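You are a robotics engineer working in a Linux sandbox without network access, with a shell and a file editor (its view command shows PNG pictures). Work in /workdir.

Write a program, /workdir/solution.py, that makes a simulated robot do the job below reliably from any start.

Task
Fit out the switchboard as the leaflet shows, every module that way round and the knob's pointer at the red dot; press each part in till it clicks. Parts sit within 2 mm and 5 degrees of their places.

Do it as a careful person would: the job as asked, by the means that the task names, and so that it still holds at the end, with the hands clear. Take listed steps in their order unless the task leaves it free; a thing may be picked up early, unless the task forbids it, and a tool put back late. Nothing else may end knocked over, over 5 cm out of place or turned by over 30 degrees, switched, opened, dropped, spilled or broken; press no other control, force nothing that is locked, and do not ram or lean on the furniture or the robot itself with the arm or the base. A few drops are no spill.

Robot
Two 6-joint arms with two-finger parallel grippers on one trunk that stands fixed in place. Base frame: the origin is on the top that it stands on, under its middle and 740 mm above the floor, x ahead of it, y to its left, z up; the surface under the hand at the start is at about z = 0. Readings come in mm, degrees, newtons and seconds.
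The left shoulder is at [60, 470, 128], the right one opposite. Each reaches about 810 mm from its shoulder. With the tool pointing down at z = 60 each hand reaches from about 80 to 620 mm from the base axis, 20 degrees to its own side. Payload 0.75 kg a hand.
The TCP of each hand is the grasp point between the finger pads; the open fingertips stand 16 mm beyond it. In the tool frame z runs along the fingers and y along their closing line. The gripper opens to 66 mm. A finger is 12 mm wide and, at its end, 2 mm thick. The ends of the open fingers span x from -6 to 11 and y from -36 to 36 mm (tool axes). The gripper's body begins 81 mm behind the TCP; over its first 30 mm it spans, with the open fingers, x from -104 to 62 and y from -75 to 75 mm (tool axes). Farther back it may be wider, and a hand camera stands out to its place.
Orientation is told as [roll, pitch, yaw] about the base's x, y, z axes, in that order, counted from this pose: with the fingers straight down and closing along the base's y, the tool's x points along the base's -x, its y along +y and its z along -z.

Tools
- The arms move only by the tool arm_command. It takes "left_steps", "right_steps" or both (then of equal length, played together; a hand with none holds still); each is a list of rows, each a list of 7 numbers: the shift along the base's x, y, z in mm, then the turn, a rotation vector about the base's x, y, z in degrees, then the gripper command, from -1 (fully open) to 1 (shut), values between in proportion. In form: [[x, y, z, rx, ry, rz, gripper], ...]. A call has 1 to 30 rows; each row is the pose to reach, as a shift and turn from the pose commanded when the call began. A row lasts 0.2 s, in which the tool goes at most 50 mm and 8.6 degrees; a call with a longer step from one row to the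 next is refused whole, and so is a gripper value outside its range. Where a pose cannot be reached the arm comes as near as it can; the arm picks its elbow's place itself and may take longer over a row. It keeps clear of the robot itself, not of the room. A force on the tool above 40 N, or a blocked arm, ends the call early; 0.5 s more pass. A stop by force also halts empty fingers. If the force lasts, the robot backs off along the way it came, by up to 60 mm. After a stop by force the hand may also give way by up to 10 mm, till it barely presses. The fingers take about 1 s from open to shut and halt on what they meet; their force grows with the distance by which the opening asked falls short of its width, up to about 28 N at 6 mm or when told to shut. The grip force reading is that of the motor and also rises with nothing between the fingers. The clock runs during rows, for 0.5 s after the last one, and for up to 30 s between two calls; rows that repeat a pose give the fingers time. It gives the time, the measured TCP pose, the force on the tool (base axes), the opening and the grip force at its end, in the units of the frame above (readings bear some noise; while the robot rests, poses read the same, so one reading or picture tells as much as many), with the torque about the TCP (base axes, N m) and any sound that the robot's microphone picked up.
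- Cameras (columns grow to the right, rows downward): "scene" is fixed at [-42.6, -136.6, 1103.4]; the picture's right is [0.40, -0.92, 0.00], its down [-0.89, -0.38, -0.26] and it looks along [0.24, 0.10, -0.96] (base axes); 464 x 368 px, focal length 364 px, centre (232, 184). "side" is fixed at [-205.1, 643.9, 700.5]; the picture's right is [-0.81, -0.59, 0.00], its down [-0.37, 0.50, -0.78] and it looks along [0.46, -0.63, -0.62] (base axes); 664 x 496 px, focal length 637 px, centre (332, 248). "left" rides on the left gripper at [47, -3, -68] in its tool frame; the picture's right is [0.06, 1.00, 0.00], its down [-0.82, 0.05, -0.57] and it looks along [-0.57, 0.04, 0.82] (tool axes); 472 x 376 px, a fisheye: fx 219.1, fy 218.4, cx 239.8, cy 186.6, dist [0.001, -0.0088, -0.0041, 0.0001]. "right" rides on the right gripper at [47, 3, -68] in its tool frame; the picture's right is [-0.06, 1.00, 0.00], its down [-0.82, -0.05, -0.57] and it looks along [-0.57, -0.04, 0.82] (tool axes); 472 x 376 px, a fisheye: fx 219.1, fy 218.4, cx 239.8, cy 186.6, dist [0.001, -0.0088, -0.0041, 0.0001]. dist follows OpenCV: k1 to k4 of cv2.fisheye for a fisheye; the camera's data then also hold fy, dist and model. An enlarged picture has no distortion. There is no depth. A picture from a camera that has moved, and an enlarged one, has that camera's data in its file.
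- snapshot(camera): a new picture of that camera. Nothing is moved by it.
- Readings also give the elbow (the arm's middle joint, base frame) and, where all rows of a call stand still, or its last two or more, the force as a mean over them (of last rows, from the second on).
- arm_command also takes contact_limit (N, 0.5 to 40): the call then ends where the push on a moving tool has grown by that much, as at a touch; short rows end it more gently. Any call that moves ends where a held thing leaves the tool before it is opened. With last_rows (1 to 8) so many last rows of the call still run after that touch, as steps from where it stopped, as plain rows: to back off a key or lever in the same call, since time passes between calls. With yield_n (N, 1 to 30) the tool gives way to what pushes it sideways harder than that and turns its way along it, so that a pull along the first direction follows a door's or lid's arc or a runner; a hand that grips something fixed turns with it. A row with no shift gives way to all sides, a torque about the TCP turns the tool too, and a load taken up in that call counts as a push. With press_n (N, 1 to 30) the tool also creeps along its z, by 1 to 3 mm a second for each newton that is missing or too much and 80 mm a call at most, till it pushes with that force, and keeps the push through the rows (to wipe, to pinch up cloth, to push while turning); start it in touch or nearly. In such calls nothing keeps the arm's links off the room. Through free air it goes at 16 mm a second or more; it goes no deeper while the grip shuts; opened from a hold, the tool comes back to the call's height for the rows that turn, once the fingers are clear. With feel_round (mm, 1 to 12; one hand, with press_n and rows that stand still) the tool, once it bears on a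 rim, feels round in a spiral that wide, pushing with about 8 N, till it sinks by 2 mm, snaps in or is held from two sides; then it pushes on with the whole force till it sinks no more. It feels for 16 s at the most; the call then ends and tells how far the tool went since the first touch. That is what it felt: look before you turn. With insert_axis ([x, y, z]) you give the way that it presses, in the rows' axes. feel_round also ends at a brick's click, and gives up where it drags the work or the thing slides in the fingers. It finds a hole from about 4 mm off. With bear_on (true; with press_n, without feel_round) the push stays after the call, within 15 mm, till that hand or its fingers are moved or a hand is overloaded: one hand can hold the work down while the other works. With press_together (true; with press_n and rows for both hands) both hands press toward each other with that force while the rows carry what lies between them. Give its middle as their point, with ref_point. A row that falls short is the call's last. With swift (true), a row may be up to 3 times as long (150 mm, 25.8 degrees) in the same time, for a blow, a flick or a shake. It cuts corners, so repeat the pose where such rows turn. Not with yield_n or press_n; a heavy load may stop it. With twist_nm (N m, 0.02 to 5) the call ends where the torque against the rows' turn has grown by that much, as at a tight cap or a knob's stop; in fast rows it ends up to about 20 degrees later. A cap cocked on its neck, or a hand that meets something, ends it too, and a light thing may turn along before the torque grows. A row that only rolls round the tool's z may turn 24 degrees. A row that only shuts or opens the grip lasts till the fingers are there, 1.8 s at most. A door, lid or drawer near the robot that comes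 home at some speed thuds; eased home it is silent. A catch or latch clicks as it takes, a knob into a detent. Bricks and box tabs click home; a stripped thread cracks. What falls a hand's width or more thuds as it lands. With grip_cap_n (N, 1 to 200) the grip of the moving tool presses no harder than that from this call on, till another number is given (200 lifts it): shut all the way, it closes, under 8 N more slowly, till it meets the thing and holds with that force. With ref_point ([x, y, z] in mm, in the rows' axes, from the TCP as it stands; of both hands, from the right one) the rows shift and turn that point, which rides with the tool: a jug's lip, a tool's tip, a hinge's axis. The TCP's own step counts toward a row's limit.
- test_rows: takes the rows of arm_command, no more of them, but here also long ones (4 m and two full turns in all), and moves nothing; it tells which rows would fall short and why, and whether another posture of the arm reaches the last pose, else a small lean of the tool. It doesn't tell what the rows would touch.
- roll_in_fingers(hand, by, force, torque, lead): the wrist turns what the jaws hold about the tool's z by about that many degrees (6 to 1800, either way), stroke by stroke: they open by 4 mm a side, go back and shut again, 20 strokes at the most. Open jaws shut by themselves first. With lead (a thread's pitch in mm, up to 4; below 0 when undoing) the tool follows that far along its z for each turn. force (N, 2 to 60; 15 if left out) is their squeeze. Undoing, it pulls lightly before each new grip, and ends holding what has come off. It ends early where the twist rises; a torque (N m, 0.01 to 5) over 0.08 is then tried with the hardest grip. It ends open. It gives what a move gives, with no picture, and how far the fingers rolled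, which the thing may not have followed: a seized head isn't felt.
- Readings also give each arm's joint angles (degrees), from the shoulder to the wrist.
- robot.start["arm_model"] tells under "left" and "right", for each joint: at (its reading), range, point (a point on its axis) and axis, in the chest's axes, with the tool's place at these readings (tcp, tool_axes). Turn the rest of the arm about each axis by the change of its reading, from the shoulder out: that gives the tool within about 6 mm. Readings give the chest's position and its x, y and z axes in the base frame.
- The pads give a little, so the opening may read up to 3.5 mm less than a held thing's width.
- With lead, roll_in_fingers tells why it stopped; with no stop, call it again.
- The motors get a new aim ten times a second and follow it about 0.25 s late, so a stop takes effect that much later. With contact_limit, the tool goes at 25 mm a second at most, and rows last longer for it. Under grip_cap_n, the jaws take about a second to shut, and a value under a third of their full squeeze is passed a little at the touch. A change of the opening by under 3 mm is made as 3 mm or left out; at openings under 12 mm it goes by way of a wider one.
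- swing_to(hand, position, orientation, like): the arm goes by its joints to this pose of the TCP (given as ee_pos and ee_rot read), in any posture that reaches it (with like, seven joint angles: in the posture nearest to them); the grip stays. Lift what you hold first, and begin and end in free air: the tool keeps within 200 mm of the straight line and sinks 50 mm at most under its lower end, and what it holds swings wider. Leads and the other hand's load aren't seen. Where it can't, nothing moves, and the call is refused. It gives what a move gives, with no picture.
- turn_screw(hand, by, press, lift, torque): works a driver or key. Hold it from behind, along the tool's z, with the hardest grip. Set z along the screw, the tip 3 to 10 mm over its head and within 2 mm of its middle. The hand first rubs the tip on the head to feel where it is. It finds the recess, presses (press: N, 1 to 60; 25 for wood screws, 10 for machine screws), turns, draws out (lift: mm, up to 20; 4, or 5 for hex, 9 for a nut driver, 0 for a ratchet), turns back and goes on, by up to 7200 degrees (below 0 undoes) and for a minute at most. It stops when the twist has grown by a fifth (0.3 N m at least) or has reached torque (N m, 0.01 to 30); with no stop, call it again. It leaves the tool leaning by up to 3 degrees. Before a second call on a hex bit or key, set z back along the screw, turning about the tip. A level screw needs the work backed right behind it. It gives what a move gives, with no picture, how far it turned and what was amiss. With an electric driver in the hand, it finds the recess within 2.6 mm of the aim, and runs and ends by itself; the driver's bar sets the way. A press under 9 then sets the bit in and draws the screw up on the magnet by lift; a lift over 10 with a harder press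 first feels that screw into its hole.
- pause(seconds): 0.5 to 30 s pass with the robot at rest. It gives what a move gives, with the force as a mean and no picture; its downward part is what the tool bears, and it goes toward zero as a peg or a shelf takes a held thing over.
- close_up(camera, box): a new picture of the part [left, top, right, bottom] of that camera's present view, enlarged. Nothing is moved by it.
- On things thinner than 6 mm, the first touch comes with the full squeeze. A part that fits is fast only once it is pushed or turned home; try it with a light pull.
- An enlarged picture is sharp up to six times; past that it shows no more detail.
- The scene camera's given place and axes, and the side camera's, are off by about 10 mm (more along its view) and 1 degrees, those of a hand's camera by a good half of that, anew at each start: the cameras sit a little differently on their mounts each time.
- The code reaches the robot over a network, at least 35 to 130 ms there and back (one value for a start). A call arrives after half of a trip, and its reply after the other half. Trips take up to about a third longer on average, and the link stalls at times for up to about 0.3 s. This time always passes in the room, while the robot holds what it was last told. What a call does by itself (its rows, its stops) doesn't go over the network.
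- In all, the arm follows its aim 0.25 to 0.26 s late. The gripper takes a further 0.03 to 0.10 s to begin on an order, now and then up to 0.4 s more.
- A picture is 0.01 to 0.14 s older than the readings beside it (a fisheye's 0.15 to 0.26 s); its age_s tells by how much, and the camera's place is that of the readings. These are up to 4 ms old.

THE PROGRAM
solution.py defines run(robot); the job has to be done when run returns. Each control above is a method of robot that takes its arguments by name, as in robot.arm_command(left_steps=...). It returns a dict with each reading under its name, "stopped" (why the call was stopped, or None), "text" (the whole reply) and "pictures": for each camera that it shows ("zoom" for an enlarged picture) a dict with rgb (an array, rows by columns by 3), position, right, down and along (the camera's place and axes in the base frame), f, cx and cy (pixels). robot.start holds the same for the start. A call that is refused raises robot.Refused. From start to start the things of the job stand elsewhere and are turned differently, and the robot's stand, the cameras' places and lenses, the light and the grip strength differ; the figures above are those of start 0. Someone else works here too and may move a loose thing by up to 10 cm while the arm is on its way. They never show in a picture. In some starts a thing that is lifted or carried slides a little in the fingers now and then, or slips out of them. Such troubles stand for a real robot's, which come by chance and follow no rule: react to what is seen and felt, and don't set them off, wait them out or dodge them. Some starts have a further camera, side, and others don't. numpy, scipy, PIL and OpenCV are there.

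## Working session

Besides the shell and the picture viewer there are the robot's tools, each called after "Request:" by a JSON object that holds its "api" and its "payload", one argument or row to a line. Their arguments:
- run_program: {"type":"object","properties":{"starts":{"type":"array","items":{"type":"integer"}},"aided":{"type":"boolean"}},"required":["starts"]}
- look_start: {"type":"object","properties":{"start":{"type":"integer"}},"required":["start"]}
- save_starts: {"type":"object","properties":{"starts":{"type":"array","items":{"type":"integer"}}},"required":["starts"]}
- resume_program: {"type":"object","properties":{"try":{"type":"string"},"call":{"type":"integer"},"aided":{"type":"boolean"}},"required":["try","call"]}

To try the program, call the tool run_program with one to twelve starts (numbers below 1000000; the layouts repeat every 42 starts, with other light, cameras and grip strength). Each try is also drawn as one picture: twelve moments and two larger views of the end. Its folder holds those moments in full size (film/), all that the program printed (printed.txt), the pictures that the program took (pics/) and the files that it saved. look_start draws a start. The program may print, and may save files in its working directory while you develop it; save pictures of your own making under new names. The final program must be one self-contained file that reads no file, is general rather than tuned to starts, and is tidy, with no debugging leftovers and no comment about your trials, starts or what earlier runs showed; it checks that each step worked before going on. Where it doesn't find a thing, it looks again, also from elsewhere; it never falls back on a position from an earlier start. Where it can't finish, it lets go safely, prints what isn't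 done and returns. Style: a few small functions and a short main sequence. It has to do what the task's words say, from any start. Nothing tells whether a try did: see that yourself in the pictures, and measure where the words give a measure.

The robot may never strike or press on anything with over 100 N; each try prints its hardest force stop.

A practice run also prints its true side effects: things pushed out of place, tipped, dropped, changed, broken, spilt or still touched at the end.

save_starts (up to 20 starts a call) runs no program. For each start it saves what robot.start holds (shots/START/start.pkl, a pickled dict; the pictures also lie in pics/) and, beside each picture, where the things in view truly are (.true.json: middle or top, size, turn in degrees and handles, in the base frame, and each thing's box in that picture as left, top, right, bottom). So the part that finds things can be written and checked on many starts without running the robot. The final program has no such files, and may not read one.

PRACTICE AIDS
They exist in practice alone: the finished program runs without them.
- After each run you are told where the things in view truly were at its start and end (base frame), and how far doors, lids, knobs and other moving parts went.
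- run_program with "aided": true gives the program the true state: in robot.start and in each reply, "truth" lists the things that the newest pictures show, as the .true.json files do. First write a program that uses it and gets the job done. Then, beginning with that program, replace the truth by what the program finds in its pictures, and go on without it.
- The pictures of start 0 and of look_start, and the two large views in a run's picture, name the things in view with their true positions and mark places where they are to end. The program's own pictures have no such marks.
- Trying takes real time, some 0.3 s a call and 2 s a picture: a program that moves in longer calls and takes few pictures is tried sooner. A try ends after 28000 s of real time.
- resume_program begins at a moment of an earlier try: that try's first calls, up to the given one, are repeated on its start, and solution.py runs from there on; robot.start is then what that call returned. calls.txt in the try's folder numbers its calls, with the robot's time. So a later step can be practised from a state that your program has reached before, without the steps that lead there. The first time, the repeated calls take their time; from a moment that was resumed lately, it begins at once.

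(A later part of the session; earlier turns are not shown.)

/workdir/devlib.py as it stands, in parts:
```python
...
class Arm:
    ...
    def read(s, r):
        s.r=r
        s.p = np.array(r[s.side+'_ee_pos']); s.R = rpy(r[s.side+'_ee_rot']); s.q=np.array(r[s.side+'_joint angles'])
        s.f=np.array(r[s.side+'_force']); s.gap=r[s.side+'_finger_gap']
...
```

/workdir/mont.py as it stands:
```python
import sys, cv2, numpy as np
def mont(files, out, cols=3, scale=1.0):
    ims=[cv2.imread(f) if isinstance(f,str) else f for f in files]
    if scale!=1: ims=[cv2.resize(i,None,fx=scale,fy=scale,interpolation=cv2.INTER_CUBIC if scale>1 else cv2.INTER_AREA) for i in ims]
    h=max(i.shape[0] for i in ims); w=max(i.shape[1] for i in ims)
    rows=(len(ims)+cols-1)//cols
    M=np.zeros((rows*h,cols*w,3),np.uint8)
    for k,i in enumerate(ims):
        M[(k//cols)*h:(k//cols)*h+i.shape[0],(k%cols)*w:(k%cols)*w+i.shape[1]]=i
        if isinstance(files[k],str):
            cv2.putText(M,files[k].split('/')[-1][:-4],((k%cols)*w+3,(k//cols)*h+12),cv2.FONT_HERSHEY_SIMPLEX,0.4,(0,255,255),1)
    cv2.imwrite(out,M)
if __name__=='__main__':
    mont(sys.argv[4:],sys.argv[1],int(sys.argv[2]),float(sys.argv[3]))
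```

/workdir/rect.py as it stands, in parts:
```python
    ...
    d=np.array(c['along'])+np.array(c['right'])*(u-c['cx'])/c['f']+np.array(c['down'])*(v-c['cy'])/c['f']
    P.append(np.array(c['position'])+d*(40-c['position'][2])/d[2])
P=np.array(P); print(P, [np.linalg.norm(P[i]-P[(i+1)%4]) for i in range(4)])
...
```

View /workdir/v/a.png

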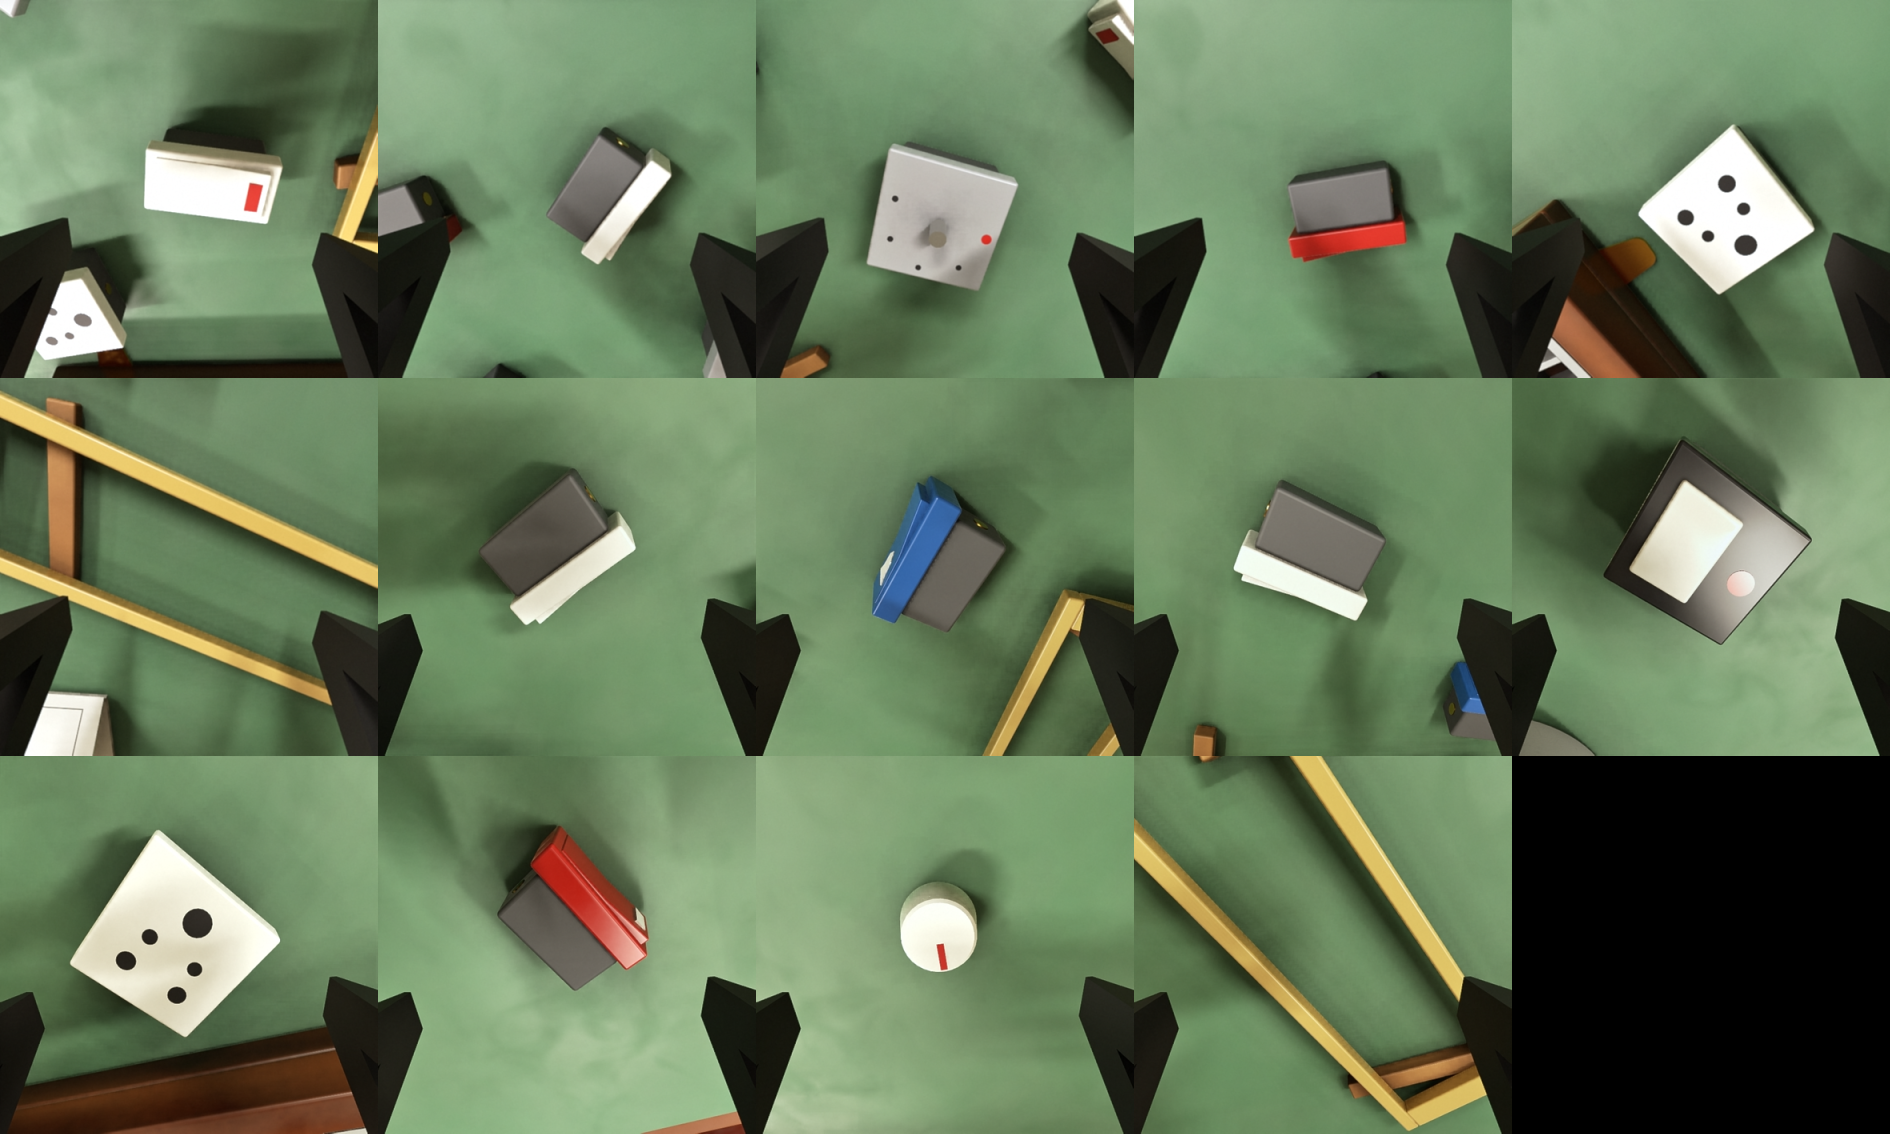

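View /workdir/v/b.png

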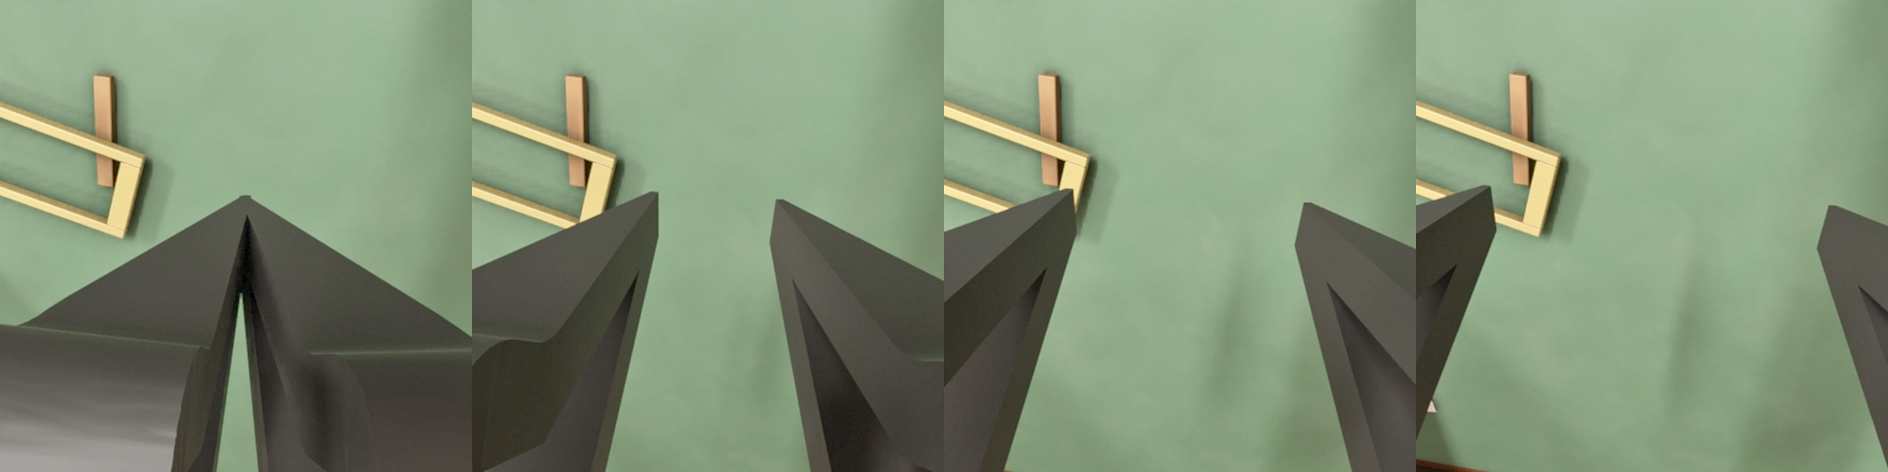

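```bash
mkdir -p /workdir/src; cd /workdir; cat > src/a_base.py <<'EOF'
import cv2
import numpy as np
from scipy.spatial import ConvexHull
from scipy.spatial.transform import Rotation

# ---------------------------------------------------------------- poses (4 x 4, mm and degrees)

X, Y, Z = np.eye(3)


def pose(at=(0, 0, 0), turn=(0, 0, 0)):
    T = np.eye(4)
    T[:3, :3] = Rotation.from_rotvec(turn, degrees=True).as_matrix()
    T[:3, 3] = at
    return T


def turned(axis, degrees):
    return pose(turn=np.multiply(axis, degrees))


def inv(T):
    return np.linalg.inv(T)


def carry(T, points):
    return np.asarray(points) @ T[:3, :3].T + T[:3, 3]


def unit(v):
    return v / (np.linalg.norm(v, axis=-1, keepdims=True) + 1e-12)


def step(A, B):
    """Shift and turn, both in the outer axes, that bring pose A to pose B."""
    turn = Rotation.from_matrix(B[:3, :3] @ A[:3, :3].T).as_rotvec(degrees=True)
    return np.r_[B[:3, 3] - A[:3, 3], turn]


def stepped(T, d):
    """Pose T after the shift and turn d."""
    return pose(T[:3, 3] + d[:3], d[3:6]) @ pose(-T[:3, 3]) @ T


def apart(A, B):
    """Distance and angle between two poses."""
    d = step(A, B)
    return np.linalg.norm(d[:3]), np.linalg.norm(d[3:])


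def heading(v):
    return np.degrees(np.arctan2(v[1], v[0]))


def lean(v):
    """Angle of a unit vector from straight up."""
    return np.degrees(np.arccos(np.clip(v[2], -1, 1)))


EOF
cat > src/b_shape.py <<'EOF'
# ---------------------------------------------------------------- shapes made of convex pieces

TABLE, WHITE, GREY, DARK, BLACK, RED, BLUE, GOLD, WOOD, HOLE = range(10)


class Piece:
    """The hull of some corners, rounded off by `bevel`, of one stuff."""

    def __init__(self, stuff, corners, bevel=0.0, spacing=2.0):
        self.stuff, self.corners = stuff, np.array(corners, float)
        hull = ConvexHull(self.corners)
        self.planes = np.unique(hull.equations.round(6) + 0.0, axis=0) - [0, 0, 0, bevel]
        rims = []
        for i, face in enumerate(hull.simplices):
            for k, j in enumerate(hull.neighbors[i]):
                n1, n2 = hull.equations[i, :3], hull.equations[j, :3]
                a, b = self.corners[np.delete(face, k)]
                length = np.linalg.norm(b - a)
                if i < j and n1 @ n2 < 0.9999 and length > 0.3:
                    count = int(np.ceil(length / spacing))
                    rims += [np.r_[a + (b - a) * (s + 0.5) / count, unit(b - a), n1, n2, bevel]
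                             for s in range(count)]
        self.rims = np.array(rims)


def block(stuff, x, y, z, bevel=0.0, place=np.eye(4), spacing=2.0):
    """A cuboid; each extent is a (low, high) pair or a size about zero."""
    ends = [np.array(e if np.ndim(e) else (-e / 2, e / 2)) + [bevel, -bevel] for e in (x, y, z)]
    corners = [(a, b, c) for a in ends[0] for b in ends[1] for c in ends[2]]
    return Piece(stuff, carry(place, corners), bevel, spacing)


def drum(stuff, x, y, radius, z, sides=12):
    around = np.linspace(0, 2 * np.pi, sides, endpoint=False)
    radius *= 1 + (np.pi / sides) ** 2 / 3
    return Piece(stuff, [(x + radius * np.cos(a), y + radius * np.sin(a), h) for a in around for h in z])


def film(z, layer=1):
    """The z extent of a mark printed on a face at height z."""
    return z, z + 0.02 * layer


class Shape:
    def __init__(self, *pieces):
        self.pieces = pieces
        self.stuffs = np.array([p.stuff for p in pieces])
        self.planes = np.vstack([p.planes for p in pieces]).astype(np.float32)
        self.firsts = np.cumsum([0] + [len(p.planes) for p in pieces[:-1]])
        self.rims = np.vstack([p.rims for p in pieces])
        self.owners = np.repeat(np.arange(len(pieces)), [len(p.rims) for p in pieces])
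        self.corners = np.vstack([p.corners for p in pieces])

    def hit(self, T, eye, rays):
        """For rays from `eye`, the distance to the shape at pose T and the piece that is met."""
        back = inv(T)
        along = self.planes[:, :3] @ (rays @ back[:3, :3].T).T.astype(np.float32)
        above = self.planes @ np.r_[carry(back, eye), 1].astype(np.float32)
        t = -above[:, None] / (along + np.float32(1e-12))
        enter = np.maximum.reduceat(np.where(along < 0, t, 0), self.firsts)
        leave = np.minimum.reduceat(np.where(along < 0, np.inf, t), self.firsts)
        enter[enter >= leave] = np.inf
        return enter.min(0), enter.argmin(0)


def stuff_along(things, eye, rays):
    """Distance and stuff of the nearest of `things`, (shape, pose) pairs, on each ray."""
    depth, stuff = np.full(len(rays), np.inf), np.full(len(rays), TABLE)
    for shape, T in things:
        t, piece = shape.hit(T, eye, rays)
        nearer = t < depth
        depth[nearer], stuff[nearer] = t[nearer], shape.stuffs[piece[nearer]]
    return depth, stuff


EOF
cat > src/c_models.py <<'EOF'
# ---------------------------------------------------------------- the parts

G = dict(bw=3.9, bl=38., bh=20., cw=0.4, cl=44.6, ch=28., cb=0.6, bb=0.8,
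         rw=17., rl=38., rz=28., rt=4., ry=0., mw=10., ml=5., my=13.,
         s0y=11., s0r=3.6, s1x=7.5, s1y=0., s1r=2.1, s2x=9.5, s2y=-10., s2r=2.9,
         fw=32., fl=20., fy=-7., fh=2., fdy=13., fdr=3.5,
         rr=17., ra=170., rdr=1.8, rsr=3., rsh=40., rbr=1.,
         kr=12., kh=17., kw=2., k0=3., k1=11.5, kr0=13.,
         FL=206., FW=59., FH=8., Fl=181., Fw=46., Fb=0.6,
         BL=240., BW=180., BH=40., GL=193., GW=51., GY=44., bay=39., rib=3., pitch=22.5, Bb=1.,
         tx0=-6., tx1=6., tz=16., tt=2., ux0=-12., ux1=12., uz=-30., uy0=2., uy1=25.)


def module(cap, units, *marks):
    wide = 22.5 * units
    return Shape(block(DARK, wide - G['bw'], G['bl'], (0, G['bh']), G['bb']),
                 block(cap, wide - G['cw'], G['cl'], (G['bh'], G['ch']), G['cb']), *marks)


def switch(cap, mark):
    rocker = pose((0, G['ry'], G['rz']), X * G['rt'])
    return module(cap, 1, block(cap, G['rw'], G['rl'], (-3, 1), 0.4, rocker),
                  block(mark, G['mw'], (G['my'] - G['ml'] / 2, G['my'] + G['ml'] / 2), film(1), place=rocker, spacing=1))


def build():
    top = film(G['ch'])
    dots = [(G['rr'] * np.cos(a), G['rr'] * np.sin(a)) for a in np.radians(G['ra'] - 45 * np.arange(5))]
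    S = dict(
        light=switch(WHITE, RED), power=switch(RED, WHITE), bell=switch(BLUE, WHITE),
        socket=module(WHITE, 2, drum(BLACK, 0, G['s0y'], G['s0r'], top),
                      *[drum(BLACK, s * G[k + 'x'], G[k + 'y'], G[k + 'r'], top) for s in (-1, 1) for k in ('s1', 's2')]),
        fuse=module(BLACK, 2, block(WHITE, G['fw'], (G['fy'] - G['fl'] / 2, G['fy'] + G['fl'] / 2), (G['ch'] - 1, G['ch'] + G['fh']), 0.5),
                    drum(RED, 0, G['fdy'], G['fdr'], top)),
        regulator=module(GREY, 2, drum(RED, *dots[0], G['rdr'], top), *[drum(BLACK, *d, G['rbr'], top, 8) for d in dots[1:]],
                         drum(GREY, 0, 0, G['rsr'], (G['ch'], G['rsh']))),
        knob=Shape(drum(WHITE, 0, 0, G['kr'], (0, G['kh']), 24),
                   block(RED, G['kw'], (G['k0'], G['k1']), film(G['kh']), spacing=0.5)),
        frame=Shape(*[block(GOLD, G['FL'], sorted((s * G['Fw'] / 2, s * G['FW'] / 2)), (0, G['FH']), G['Fb'], spacing=4) for s in (-1, 1)],
                    *[block(GOLD, sorted((s * G['Fl'] / 2, s * G['FL'] / 2)), G['FW'], (0, G['FH']), G['Fb']) for s in (-1, 1)]))
    pieces = [block(WOOD, G['BL'], G['BW'], (-G['BH'], 0), G['Bb'], spacing=6)]
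    for s, widths in ((1, (1, 1, 1, 1, 1, 1, 2)), (-1, (2, 1, 2, 1, 2))):
        row = pose((0, s * G['GY'], 0))
        pieces.append(block(GREY, G['GL'], G['GW'], film(0), place=row, spacing=4))
        x = -4 * G['pitch']
        for w in widths:
            pieces.append(block(HOLE, (x + G['rib'] / 2, x + w * G['pitch'] - G['rib'] / 2), G['bay'], film(0, 2), place=row, spacing=4))
            x += w * G['pitch']
    S['box'] = Shape(*pieces)
    S['finger'] = Shape(Piece(BLACK, [(x, y, G['tz']) for x in (G['tx0'], G['tx1']) for y in (0, G['tt'])] +
                              [(x, y, G['uz']) for x in (G['ux0'], G['ux1']) for y in (G['uy0'], G['uy1'])], spacing=1))
    return S


SHAPES = build()


EOF
cat > src/d_view.py <<'EOF'
# ---------------------------------------------------------------- pictures

TABLE_RGB = np.array([100, 130, 95.])
# Per stuff: mean and spread of (log brightness, greenness, warmth).
COLOURS = np.array([
    [0.00, 0.26, 0.05, 0.35, 0.07, 0.10],
    [0.60, 0.00, 0.08, 0.30, 0.05, 0.12],
    [0.35, 0.00, 0.03, 0.30, 0.05, 0.10],
    [-0.50, 0.00, 0.05, 0.50, 0.05, 0.12],
    [-1.10, 0.00, 0.05, 0.55, 0.07, 0.15],
    [-0.15, -0.60, 1.20, 0.45, 0.25, 0.40],
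    [-0.20, 0.05, -0.90, 0.45, 0.15, 0.35],
    [0.35, 0.20, 0.75, 0.35, 0.10, 0.25],
    [-0.40, -0.12, 0.75, 0.50, 0.12, 0.30],
    [-0.90, -0.04, 0.30, 0.55, 0.09, 0.35]], np.float32)


def tint(rgb):
    r, g, b = np.moveaxis(np.log(rgb + 12), -1, 0)
    return np.stack([np.log((rgb.mean(-1) + 12) / 120), g - (r + b) / 2, r - b], -1)


def misfit(tints, stuff):
    """How badly colours suit a stuff, as a squared distance."""
    return (((tints - COLOURS[stuff, :3]) / COLOURS[stuff, 3:]) ** 2).sum(-1)


def suits(tints, stuff):
    return 1 / (1 + (misfit(tints, stuff) / 7) ** 2)


class View:
    """A picture, balanced on the table's green, and its camera's pose T."""

    def __init__(self, picture, T=None, gain=None):
        self.f = np.array([picture['f'], picture.get('fy', picture['f'])])
        self.centre = np.array([picture['cx'], picture['cy']]) - 0.5
        self.dist = picture.get('dist')
        self.told = np.eye(4)
        self.told[:3] = np.c_[picture['right'], picture['down'], picture['along'], picture['position']]
        self.told[:3, :3] = Rotation.from_matrix(self.told[:3, :3]).as_matrix()
        self.T = self.told if T is None else T
        rgb = picture['rgb'].astype(np.float32)
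        few = rgb[::4, ::4].reshape(-1, 3)
        green = few[(few[:, 1] ** 2 > 1.35 * few[:, 0] * few[:, 2]) & (few[:, 1] > few.max(1) - 1) & (few[:, 1] > 40)]
        self.gain = TABLE_RGB / np.median(green, 0) if gain is None and len(green) > 50 else gain
        self.rgb = rgb * np.float32(1 if self.gain is None else self.gain)
        self.size = np.array(rgb.shape[1::-1])

    def bent(self, angle):
        return angle * np.polyval([*self.dist[::-1], 1], angle ** 2)

    def pixels(self, points):
        p = carry(inv(self.T), points)
        if self.dist is None:
            return p[..., :2] / np.maximum(p[..., 2:], 1e-3) * self.f + self.centre
        angle = np.arctan2(np.linalg.norm(p[..., :2], axis=-1, keepdims=True), p[..., 2:])
        return unit(p[..., :2]) * self.bent(np.minimum(angle, 1.5)) * self.f + self.centre

    def rays(self, pixels):
        p = (pixels - self.centre) / self.f
        if self.dist is None:
            return unit(np.c_[p, np.ones(len(p))]) @ self.T[:3, :3].T
        angles = np.linspace(0, 1.5, 200)
        angle = np.interp(np.linalg.norm(p, axis=1), self.bent(angles), angles)
        return np.c_[unit(p) * np.sin(angle)[:, None], np.cos(angle)] @ self.T[:3, :3].T

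    def shows(self, pixels, margin=3):
        inside = ((pixels > margin) & (pixels < self.size - 1 - margin)).all(-1)
        if self.dist is not None:
            inside &= np.linalg.norm((pixels - self.centre) / self.f, axis=-1) < 1.02
        return inside

    def colours(self, pixels):
        return cv2.remap(self.rgb, pixels.astype(np.float32), None, cv2.INTER_LINEAR,
                         borderMode=cv2.BORDER_REPLICATE)


# ---------------------------------------------------------------- fitting a shape's outlines to a picture

def outline(view, shape, T, others):
    """Visible points of the shape's outlines: place, outward image normal, stuff inside and outside."""
    eye, rims = view.T[:3, 3], shape.rims
    sight = unit(rims[:, :3] - carry(inv(T), eye))
    out = unit(np.cross(rims[:, 3:6], sight))
    out *= np.sign(((rims[:, 6:9] + rims[:, 9:12]) * out).sum(1))[:, None]
    points = rims[:, :3] + out * rims[:, 12:]
    pixels = view.pixels(carry(T, points))
    keep = ((rims[:, 6:9] * sight).sum(1) * (rims[:, 9:12] * sight).sum(1) < 0) & view.shows(pixels)
    index = np.flatnonzero(keep)
    points, pixels, inner = points[keep], pixels[keep], shape.stuffs[shape.owners[keep]]
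    along = unit(view.pixels(carry(T, points + 0.1 * rims[keep, 3:6])) - pixels)
    normal = np.c_[along[:, 1], -along[:, 0]]
    normal *= np.sign(((view.pixels(carry(T, points + 0.1 * out[keep])) - pixels) * normal).sum(1))[:, None]
    distance = np.linalg.norm(carry(T, points) - eye, axis=1)
    span = (1.5 + 0.3 * view.f[0] / distance)[:, None]
    rays = view.rays(np.vstack([pixels - span * normal, pixels + span * normal]))
    depth, stuff = (a.reshape(2, -1) for a in stuff_along([(shape, T)] + others, eye, rays))
    slack = 1.5 + 6 * span[:, 0] * distance / view.f[0]
    seen = (stuff[0] == inner) & (stuff[1] != inner) & (depth.min(0) > distance - slack)
    return index[seen], points[seen], pixels[seen], normal[seen], inner[seen], stuff[1][seen]


def edges(view, pixels, normal, inner, outer, reach):
    """How far along each normal the wanted change of colour lies, and how clear it is (0 to 1)."""
    s = np.arange(-reach - 3, reach + 4)
    line = pixels[:, None] + s[:, None] * normal[:, None]
    aside = 1.2 * np.c_[normal[:, 1], -normal[:, 0]][:, None]
    rgb = sum(view.colours(line + k * aside) for k in (-1, 0, 1)) / 3
    tints = tint(rgb)
    own, other = suits(tints, inner[:, None]), suits(tints, outer[:, None])
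    slope = np.linalg.norm(rgb[:, 2:] - rgb[:, :-2], axis=2)
    before, here, after = slope[:, 1:-3], slope[:, 2:-2], slope[:, 3:-1]
    clear = here / (here + 12) * own[:, :-6] * np.maximum(other, 0.5 * (1 - own))[:, 6:]
    clear *= (here >= before) & (here >= after)
    rows, best = np.arange(len(pixels)), (clear * np.exp(-(s[3:-3] / reach) ** 2)).argmax(1)
    a, b, c = before[rows, best], here[rows, best], after[rows, best]
    return s[3:-3][best] + np.clip((a - c) / (2 * (a + c - 2 * b) - 1e-6), -0.5, 0.5), clear[rows, best]


def fit(views, shape, T, others=(), sigma=(20, 20, 20, 10, 10, 10), reaches=(16, 10, 6, 4, 3), start=None):
    """The pose near T (spread `sigma`) whose outlines lie on the edges, and the share of them that do."""
    wanted, sigma, share = T, np.array(sigma, float), 0.0
    T = T if start is None else start
    for reach in reaches:
        found = []
        for view in views:
            _, points, pixels, normal, inner, outer = outline(view, shape, T, list(others))
            if len(points):
                off, clear = edges(view, pixels, normal, inner, outer, reach)
                found.append((view, points, pixels + off[:, None] * normal, normal, clear))
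        if sum(len(f[1]) for f in found) < 15:
            return T, 0.0
        clear = np.concatenate([f[4] for f in found])

        def gaps(T):
            return np.concatenate([((v.pixels(carry(T, p)) - u) * n).sum(1) for v, p, u, n, _ in found])

        gap = gaps(T)
        J = np.stack([(gaps(stepped(T, 0.01 * d)) - gap) / 0.01 for d in np.eye(6)], 1)
        d, prior = np.zeros(6), step(wanted, T)
        for soft in np.geomspace(reach, max(0.6, reach / 6), 6):
            w = clear / (1 + ((gap + J @ d) / soft) ** 2) ** 2 / (2 * soft) ** 2
            d = -np.linalg.solve(J.T @ (J * w[:, None]) + np.diag(sigma ** -2), J.T @ (w * gap) + prior / sigma ** 2)
        T = stepped(T, d)
        share = np.mean(np.minimum(1, clear / 0.2) * (np.abs(gap + J @ d) < 1.8))
    return T, share


EOF
cat > dv.py <<'EOF'
# dev helpers: load the sources into one namespace
import glob, pickle, json, sys, time
for _f in sorted(glob.glob('/workdir/src/*.py')): exec(compile(open(_f).read(), _f, 'exec'))
from mont import mont
np.set_printoptions(precision=2, suppress=True, linewidth=170)
def draw(view, items, scale=1, others=(), img=None):
    im = np.clip(view.rgb[..., ::-1],0,255).astype('u1').copy() if img is None else img
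    if img is None and scale != 1: im = cv2.resize(im, None, fx=scale, fy=scale, interpolation=cv2.INTER_CUBIC)
    for shape, T in items:
        _, p, u, n, a, b = outline(view, shape, T, list(others))
        for x in u: cv2.circle(im, tuple(np.round(((x + .5) * scale - .5)*8).astype(int)), 6, (255, 0, 255), -1, cv2.LINE_AA, 3)
    return im
KIND={'light':'light','bell':'bell','power':'power','socket':'socket','fuse':'fuse','fan':'regulator','regulator':'knob','cover':'frame','switch':'box'}
def kind_of(t): return KIND[t['name'].split()[0]]
def true_poses(t):
    k=kind_of(t); c=np.array(t['centre']); R=turned(Z,t['yaw'])
    if k=='box': return [pose([c[0],c[1],40])@R@pose((0,-9,0))]
    h=t['size'][2]/2
    if t['tilt']>45: return [pose(c)@R@turned(Y,s*t['tilt'])@pose((0,0,-h)) for s in (1,-1)]
    return [pose(c)@R@pose((0,0,-h))]
def tool_of(e):
    T=np.eye(4); T[:3,:3]=e['R']; T[:3,3]=e['p']; return T
EOF
cat > t1.py <<'EOF'
from dv import *
L=pickle.load(open('runs/008_start21/log.pkl','rb'))
box=[t for t in L[0]['truth'] if t['name']=='switch box'][0]
TB=true_poses(box)[0]
ims=[]
for e in [e for e in L if e['tag']=='box'][::3][:12]:
    v=View(e['pic']); tool=tool_of(e)
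    fing=[(SHAPES['finger'],tool@pose((0,33,0))),(SHAPES['finger'],tool@turned(Z,180)@pose((0,33,0)))]
    t0=time.time()
    T,sh=fit([v],SHAPES['box'],TB,fing,reaches=(24,16,10,6,4,3))
    print(e['side'],sh,step(TB,T),time.time()-t0)
    ims.append(draw(v,[(SHAPES['box'],T)]+fing,others=fing))
mont(ims,'v/a.png',4)
EOF
python3 t1.py
```

```text
left 0.9283778 [  9.25  -7.4  -10.94   3.1   -6.17  -4.19] 0.045424699783325195
left 0.9877551 [ 1.5  -7.42 -6.35  1.61 -4.13 -2.54] 0.03437018394470215
left 0.97913367 [ 8.    6.51 -8.8   1.87 -4.65 -1.82] 0.045163631439208984
left 0.9736991 [ -0.95   0.67 -12.8    2.73  -3.8   -2.51] 0.04423213005065918
left 0.9873198 [  8.29  -9.55 -13.07   3.23  -5.26  -2.95] 0.045597076416015625
left 0.99343365 [ -5.36   3.53 -19.93   4.02  -3.59  -3.9 ] 0.045758724212646484
left 0.9709443 [-5.53 -8.42 -9.62  2.04 -3.99 -4.07] 0.031163454055786133
right 0.9853587 [ 0.22 -2.06  6.11 -1.71  1.67  3.65] 0.04635882377624512
right 0.97889185 [ 0.76  1.21  8.63 -0.58  0.27  3.79] 0.031610727310180664
right 1.0 [-4.96  3.54  4.09 -1.86  1.05  3.57] 0.03224611282348633
right 0.9891068 [-5.42  0.79  3.11 -1.07  1.44  3.72] 0.03191852569580078
right 0.99518543 [ 2.61 -0.52  7.62 -1.53  1.48  3.48] 0.03767657279968262
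```

View /workdir/v/a.png

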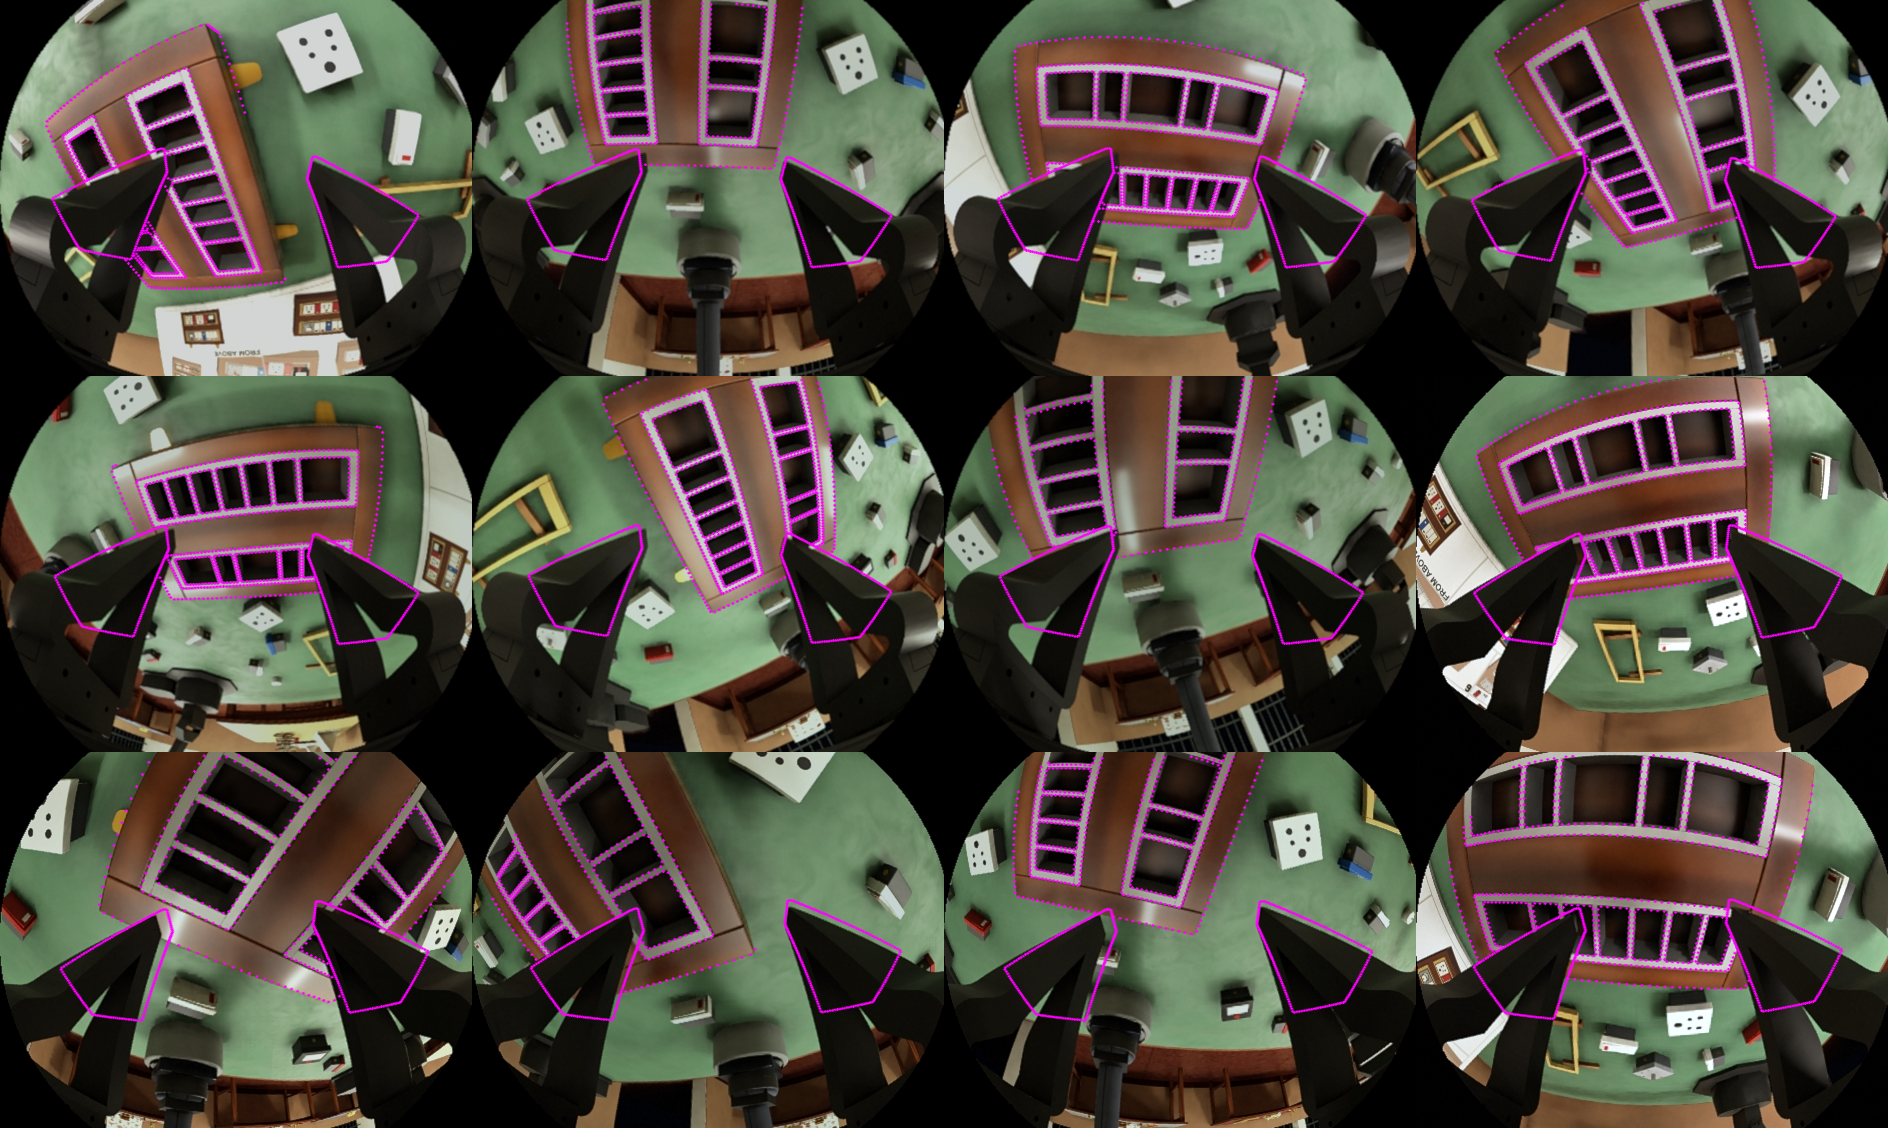

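```bash
cd /workdir; cat >> dv.py <<'EOF'
from scipy.spatial import cKDTree
def bundle(obs, names, iters=3, reach=4, verbose=True):
    """obs: list of dict(views, kind, T, others, sigma[, subs]); refines G[names] and the poses."""
    for it in range(iters):
        S0=build(); SS=[]
        for n in names:
            G[n]+=0.02; SS.append(build()); G[n]-=0.02
        kinds={o['kind'] for o in obs}|{k for o in obs for k,_ in o.get('subs',[])}
        maps={}
        for k in kinds:
            key=lambda r: np.c_[r[:,:3],(r[:,6:9]+r[:,9:12])*2]
            maps[k]=[S[k].rims[cKDTree(key(S[k].rims)).query(key(S0[k].rims))[1]]-S0[k].rims for S in SS]
        H=np.diag([1/25.]*len(names)); g=np.zeros(len(names)); res=[]
        for o in obs:
            subs=o.get('subs',[(o['kind'],np.eye(4))]); rows=[]
            for rep in range(2):
              rows=[]
              for i,(k,P) in enumerate(subs):
                T=o['T']@P; oth=list(o['others'])+[(S0[kk],o['T']@PP) for j,(kk,PP) in enumerate(subs) if j!=i]
                for v in o['views']:
                    idx,p,u,n,a,b=outline(v,S0[k],T,oth)
                    if 'keep' in o:
                        m=o['keep'](p); idx,p,u,n,a,b=[x[m] for x in (idx,p,u,n,a,b)]
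                    if len(p)<3: continue
                    off,c=edges(v,u,n,a,b,reach)
                    f=lambda TT,pp: ((v.pixels(carry(TT@P,pp))-u)*n).sum(1)
                    Jp=np.stack([f(stepped(o['T'],0.01*d),p)/0.01 for d in np.eye(6)],1)
                    r=S0[k].rims[idx]; outv=(p-r[:,:3])/np.maximum(r[:,12:],1e-9)
                    Js=np.stack([f(o['T'],p+m[idx,:3]+outv*m[idx,12:])/0.02 for m in maps[k]],1) if rep else np.zeros((len(p),len(names)))
                    rows.append(np.c_[Jp,Js,-off,c])
              if not rows: break
              A=np.vstack(rows); J=A[:,:-2]; r=A[:,-2]; w=A[:,-1]/(1+(r/(reach/3))**2)**2
              HH=J.T@(J*w[:,None]); gg=J.T@(w*r); HH[:6,:6]+=np.diag(np.array(o['sigma'],float)**-2)
              if 'T0' in o: gg[:6]+=step(o['T0'],o['T'])*np.array(o['sigma'],float)**-2
              o['T']=stepped(o['T'],-np.linalg.solve(HH[:6,:6],gg[:6]))
            if not rows: continue
            K=np.linalg.solve(HH[:6,:6],HH[:6,6:]); H+=HH[6:,6:]-HH[6:,:6]@K; g+=gg[6:]-K.T@gg[:6]
            res.append(np.median(np.abs(r[A[:,-1]>0.1])) if (A[:,-1]>0.1).any() else 9)
        d=-np.linalg.solve(H,g)
        for n,x in zip(names,d): G[n]+=x
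        if verbose: print('res',np.round(np.median(res),3),' '.join(f'{n}={G[n]:.2f}' for n in names))
    print('sd',' '.join(f'{n}={s:.2f}' for n,s in zip(names,np.sqrt(np.diag(np.linalg.inv(H))))))
    SHAPES.update(build())
def fingers_of(tool,gap): return [(SHAPES['finger'],tool@pose((0,gap/2,0))),(SHAPES['finger'],tool@turned(Z,180)@pose((0,gap/2,0)))]
EOF
cat > t2.py <<'EOF'
from dv import *
obs=[]; fobs=[]
for s in (8,21,24):
    L=pickle.load(open(f'runs/008_start{s}/log.pkl','rb'))
    TB=true_poses([t for t in L[0]['truth'] if t['name']=='switch box'][0])[0]
    for i,e in enumerate(L):
        if e['tag']=='box':
            v=View(e['pic']); fing=fingers_of(tool_of(e),66)
            T,sh=fit([v],SHAPES['box'],TB,fing,reaches=(24,16,10,6,4,3))
            if sh<0.85: print('bad',s,i,sh); continue
            vs=[v]+([View(L[i+1]['pic'])] if L[i+1]['tag']=='boxz' else [])
            obs.append(dict(views=vs,kind='box',T=T,others=fing,sigma=[50]*6))
        if e['tag']=='fingz' and e['gap']>10:
            v=View(e['pic']); tool=tool_of(e); g=e['gap']
            T,sh=fit([v],Shape(*[Piece(BLACK,carry(P,SHAPES['finger'].corners)) for _,P in fingers_of(np.eye(4),g)]),tool,sigma=(5,5,5,.5,.5,.5),reaches=(30,20,10,6))
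            fobs.append(dict(views=[v],kind='finger',T=T,T0=tool,others=[],sigma=[4,4,4,.4,.4,.4],subs=[('finger',P) for _,P in fingers_of(np.eye(4),g)],keep=lambda p:p[:,2]>-14))
bundle(obs,'BW BH GL GW GY bay rib pitch Bb'.split(),4,3)
bundle([o for o in obs if len(o['views'])>1 and o['views'].pop(0)],'BW BH GL GW GY bay rib pitch Bb'.split(),3,3)
bundle(fobs,'tx0 tx1 tt ux0 ux1 uy0 uy1'.split(),3,10)
bundle(fobs,'tx0 tx1 tt ux0 ux1 uy0 uy1'.split(),4,4)
ims=[]
for o in fobs: print(step(np.eye(4),inv(o['T0'])@o['T']))
for o in fobs[:6]: ims.append(draw(o['views'][0],[(SHAPES['finger'],o['T']@P) for _,P in o['subs']]))
mont(ims,'v/a.png',3)
EOF
python3 t2.py
```

```text
bad 21 11 0.7641247
bad 21 18 0.66872007
bad 21 20 0.66917443
bad 21 26 0.57352906
bad 24 33 0.78843623
res 0.313 BW=177.07 BH=40.49 GL=192.57 GW=50.24 GY=43.32 bay=38.77 rib=3.37 pitch=22.55 Bb=1.12
res 0.148 BW=176.30 BH=39.63 GL=192.41 GW=50.07 GY=43.16 bay=38.71 rib=3.42 pitch=22.55 Bb=1.13
res 0.125 BW=176.03 BH=39.37 GL=192.20 GW=49.98 GY=43.08 bay=38.67 rib=3.43 pitch=22.53 Bb=1.23
res 0.119 BW=175.99 BH=39.24 GL=192.13 GW=49.95 GY=43.06 bay=38.65 rib=3.43 pitch=22.52 Bb=1.29
sd BW=0.05 BH=0.80 GL=0.06 GW=0.02 GY=0.01 bay=0.02 rib=0.01 pitch=0.01 Bb=0.08
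res 0.126 BW=175.93 BH=39.24 GL=192.03 GW=49.90 GY=43.04 bay=38.74 rib=3.31 pitch=22.52 Bb=1.36
res 0.106 BW=175.92 BH=39.24 GL=191.99 GW=49.88 GY=43.03 bay=38.76 rib=3.29 pitch=22.51 Bb=1.38
res 0.095 BW=175.92 BH=39.24 GL=191.99 GW=49.88 GY=43.03 bay=38.77 rib=3.28 pitch=22.51 Bb=1.39
sd BW=0.10 BH=5.00 GL=0.10 GW=0.03 GY=0.02 bay=0.03 rib=0.02 pitch=0.01 Bb=0.13
res 0.963 tx0=-5.20 tx1=5.20 tt=1.68 ux0=-18.59 ux1=18.34 uy0=3.72 uy1=13.26
res 0.263 tx0=-5.05 tx1=5.11 tt=1.66 ux0=-17.94 ux1=17.74 uy0=3.42 uy1=13.95
res 0.189 tx0=-5.04 tx1=5.09 tt=1.63 ux0=-17.83 ux1=17.68 uy0=3.38 uy1=14.11
sd tx0=0.03 tx1=0.03 tt=0.08 ux0=0.16 ux1=0.16 uy0=0.07 uy1=0.39
res 0.187 tx0=-5.04 tx1=5.09 tt=1.60 ux0=-17.84 ux1=17.66 uy0=3.31 uy1=13.97
res 0.166 tx0=-5.04 tx1=5.08 tt=1.58 ux0=-17.86 ux1=17.67 uy0=3.27 uy1=13.88
res 0.145 tx0=-5.04 tx1=5.08 tt=1.57 ux0=-17.87 ux1=17.66 uy0=3.26 uy1=13.87
res 0.136 tx0=-5.04 tx1=5.08 tt=1.57 ux0=-17.87 ux1=17.66 uy0=3.25 uy1=13.86
sd tx0=0.04 tx1=0.03 tt=0.08 ux0=0.17 ux1=0.17 uy0=0.07 uy1=0.43
[ 1.92 -0.06  0.07 -0.12  0.24  0.43]
[ 1.56 -0.18  0.49  0.11  0.82  0.52]
[ 1.48 -0.3   0.5  -0.15  1.03  0.29]
[ 4.03 -0.47  6.65 -0.03  0.68 -0.07]
[ 3.73 -0.09  1.8  -0.3   0.32  0.06]
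[ 4.25  0.03  6.89 -0.18  0.96  0.25]
[-4.18  2.29  4.99 -0.35 -1.03  0.33]
[-4.59  2.44  5.75 -0.23 -0.47  0.28]
[-4.78  2.47  5.6  -0.19  0.19  0.2 ]
[ 2.67 -1.41 -6.74  0.11 -0.48  0.02]
[ 2.63 -1.49 -7.11 -0.49  0.25 -0.18]
[ 2.44 -1.25 -7.2  -0.53  0.85 -0.07]
[ 1.88  3.68  0.06 -0.52 -0.11  0.27]
[ 1.14  3.93  0.76 -0.25  0.46  0.03]
[ 0.96  4.1   0.7  -0.22  0.84 -0.08]
[ 0.91  2.43  0.93  0.08 -0.59 -0.24]
[ 0.67  2.26  0.84 -0.25  0.09 -0.39]
[ 0.58  2.28  0.7  -0.16  0.64 -0.3 ]
```

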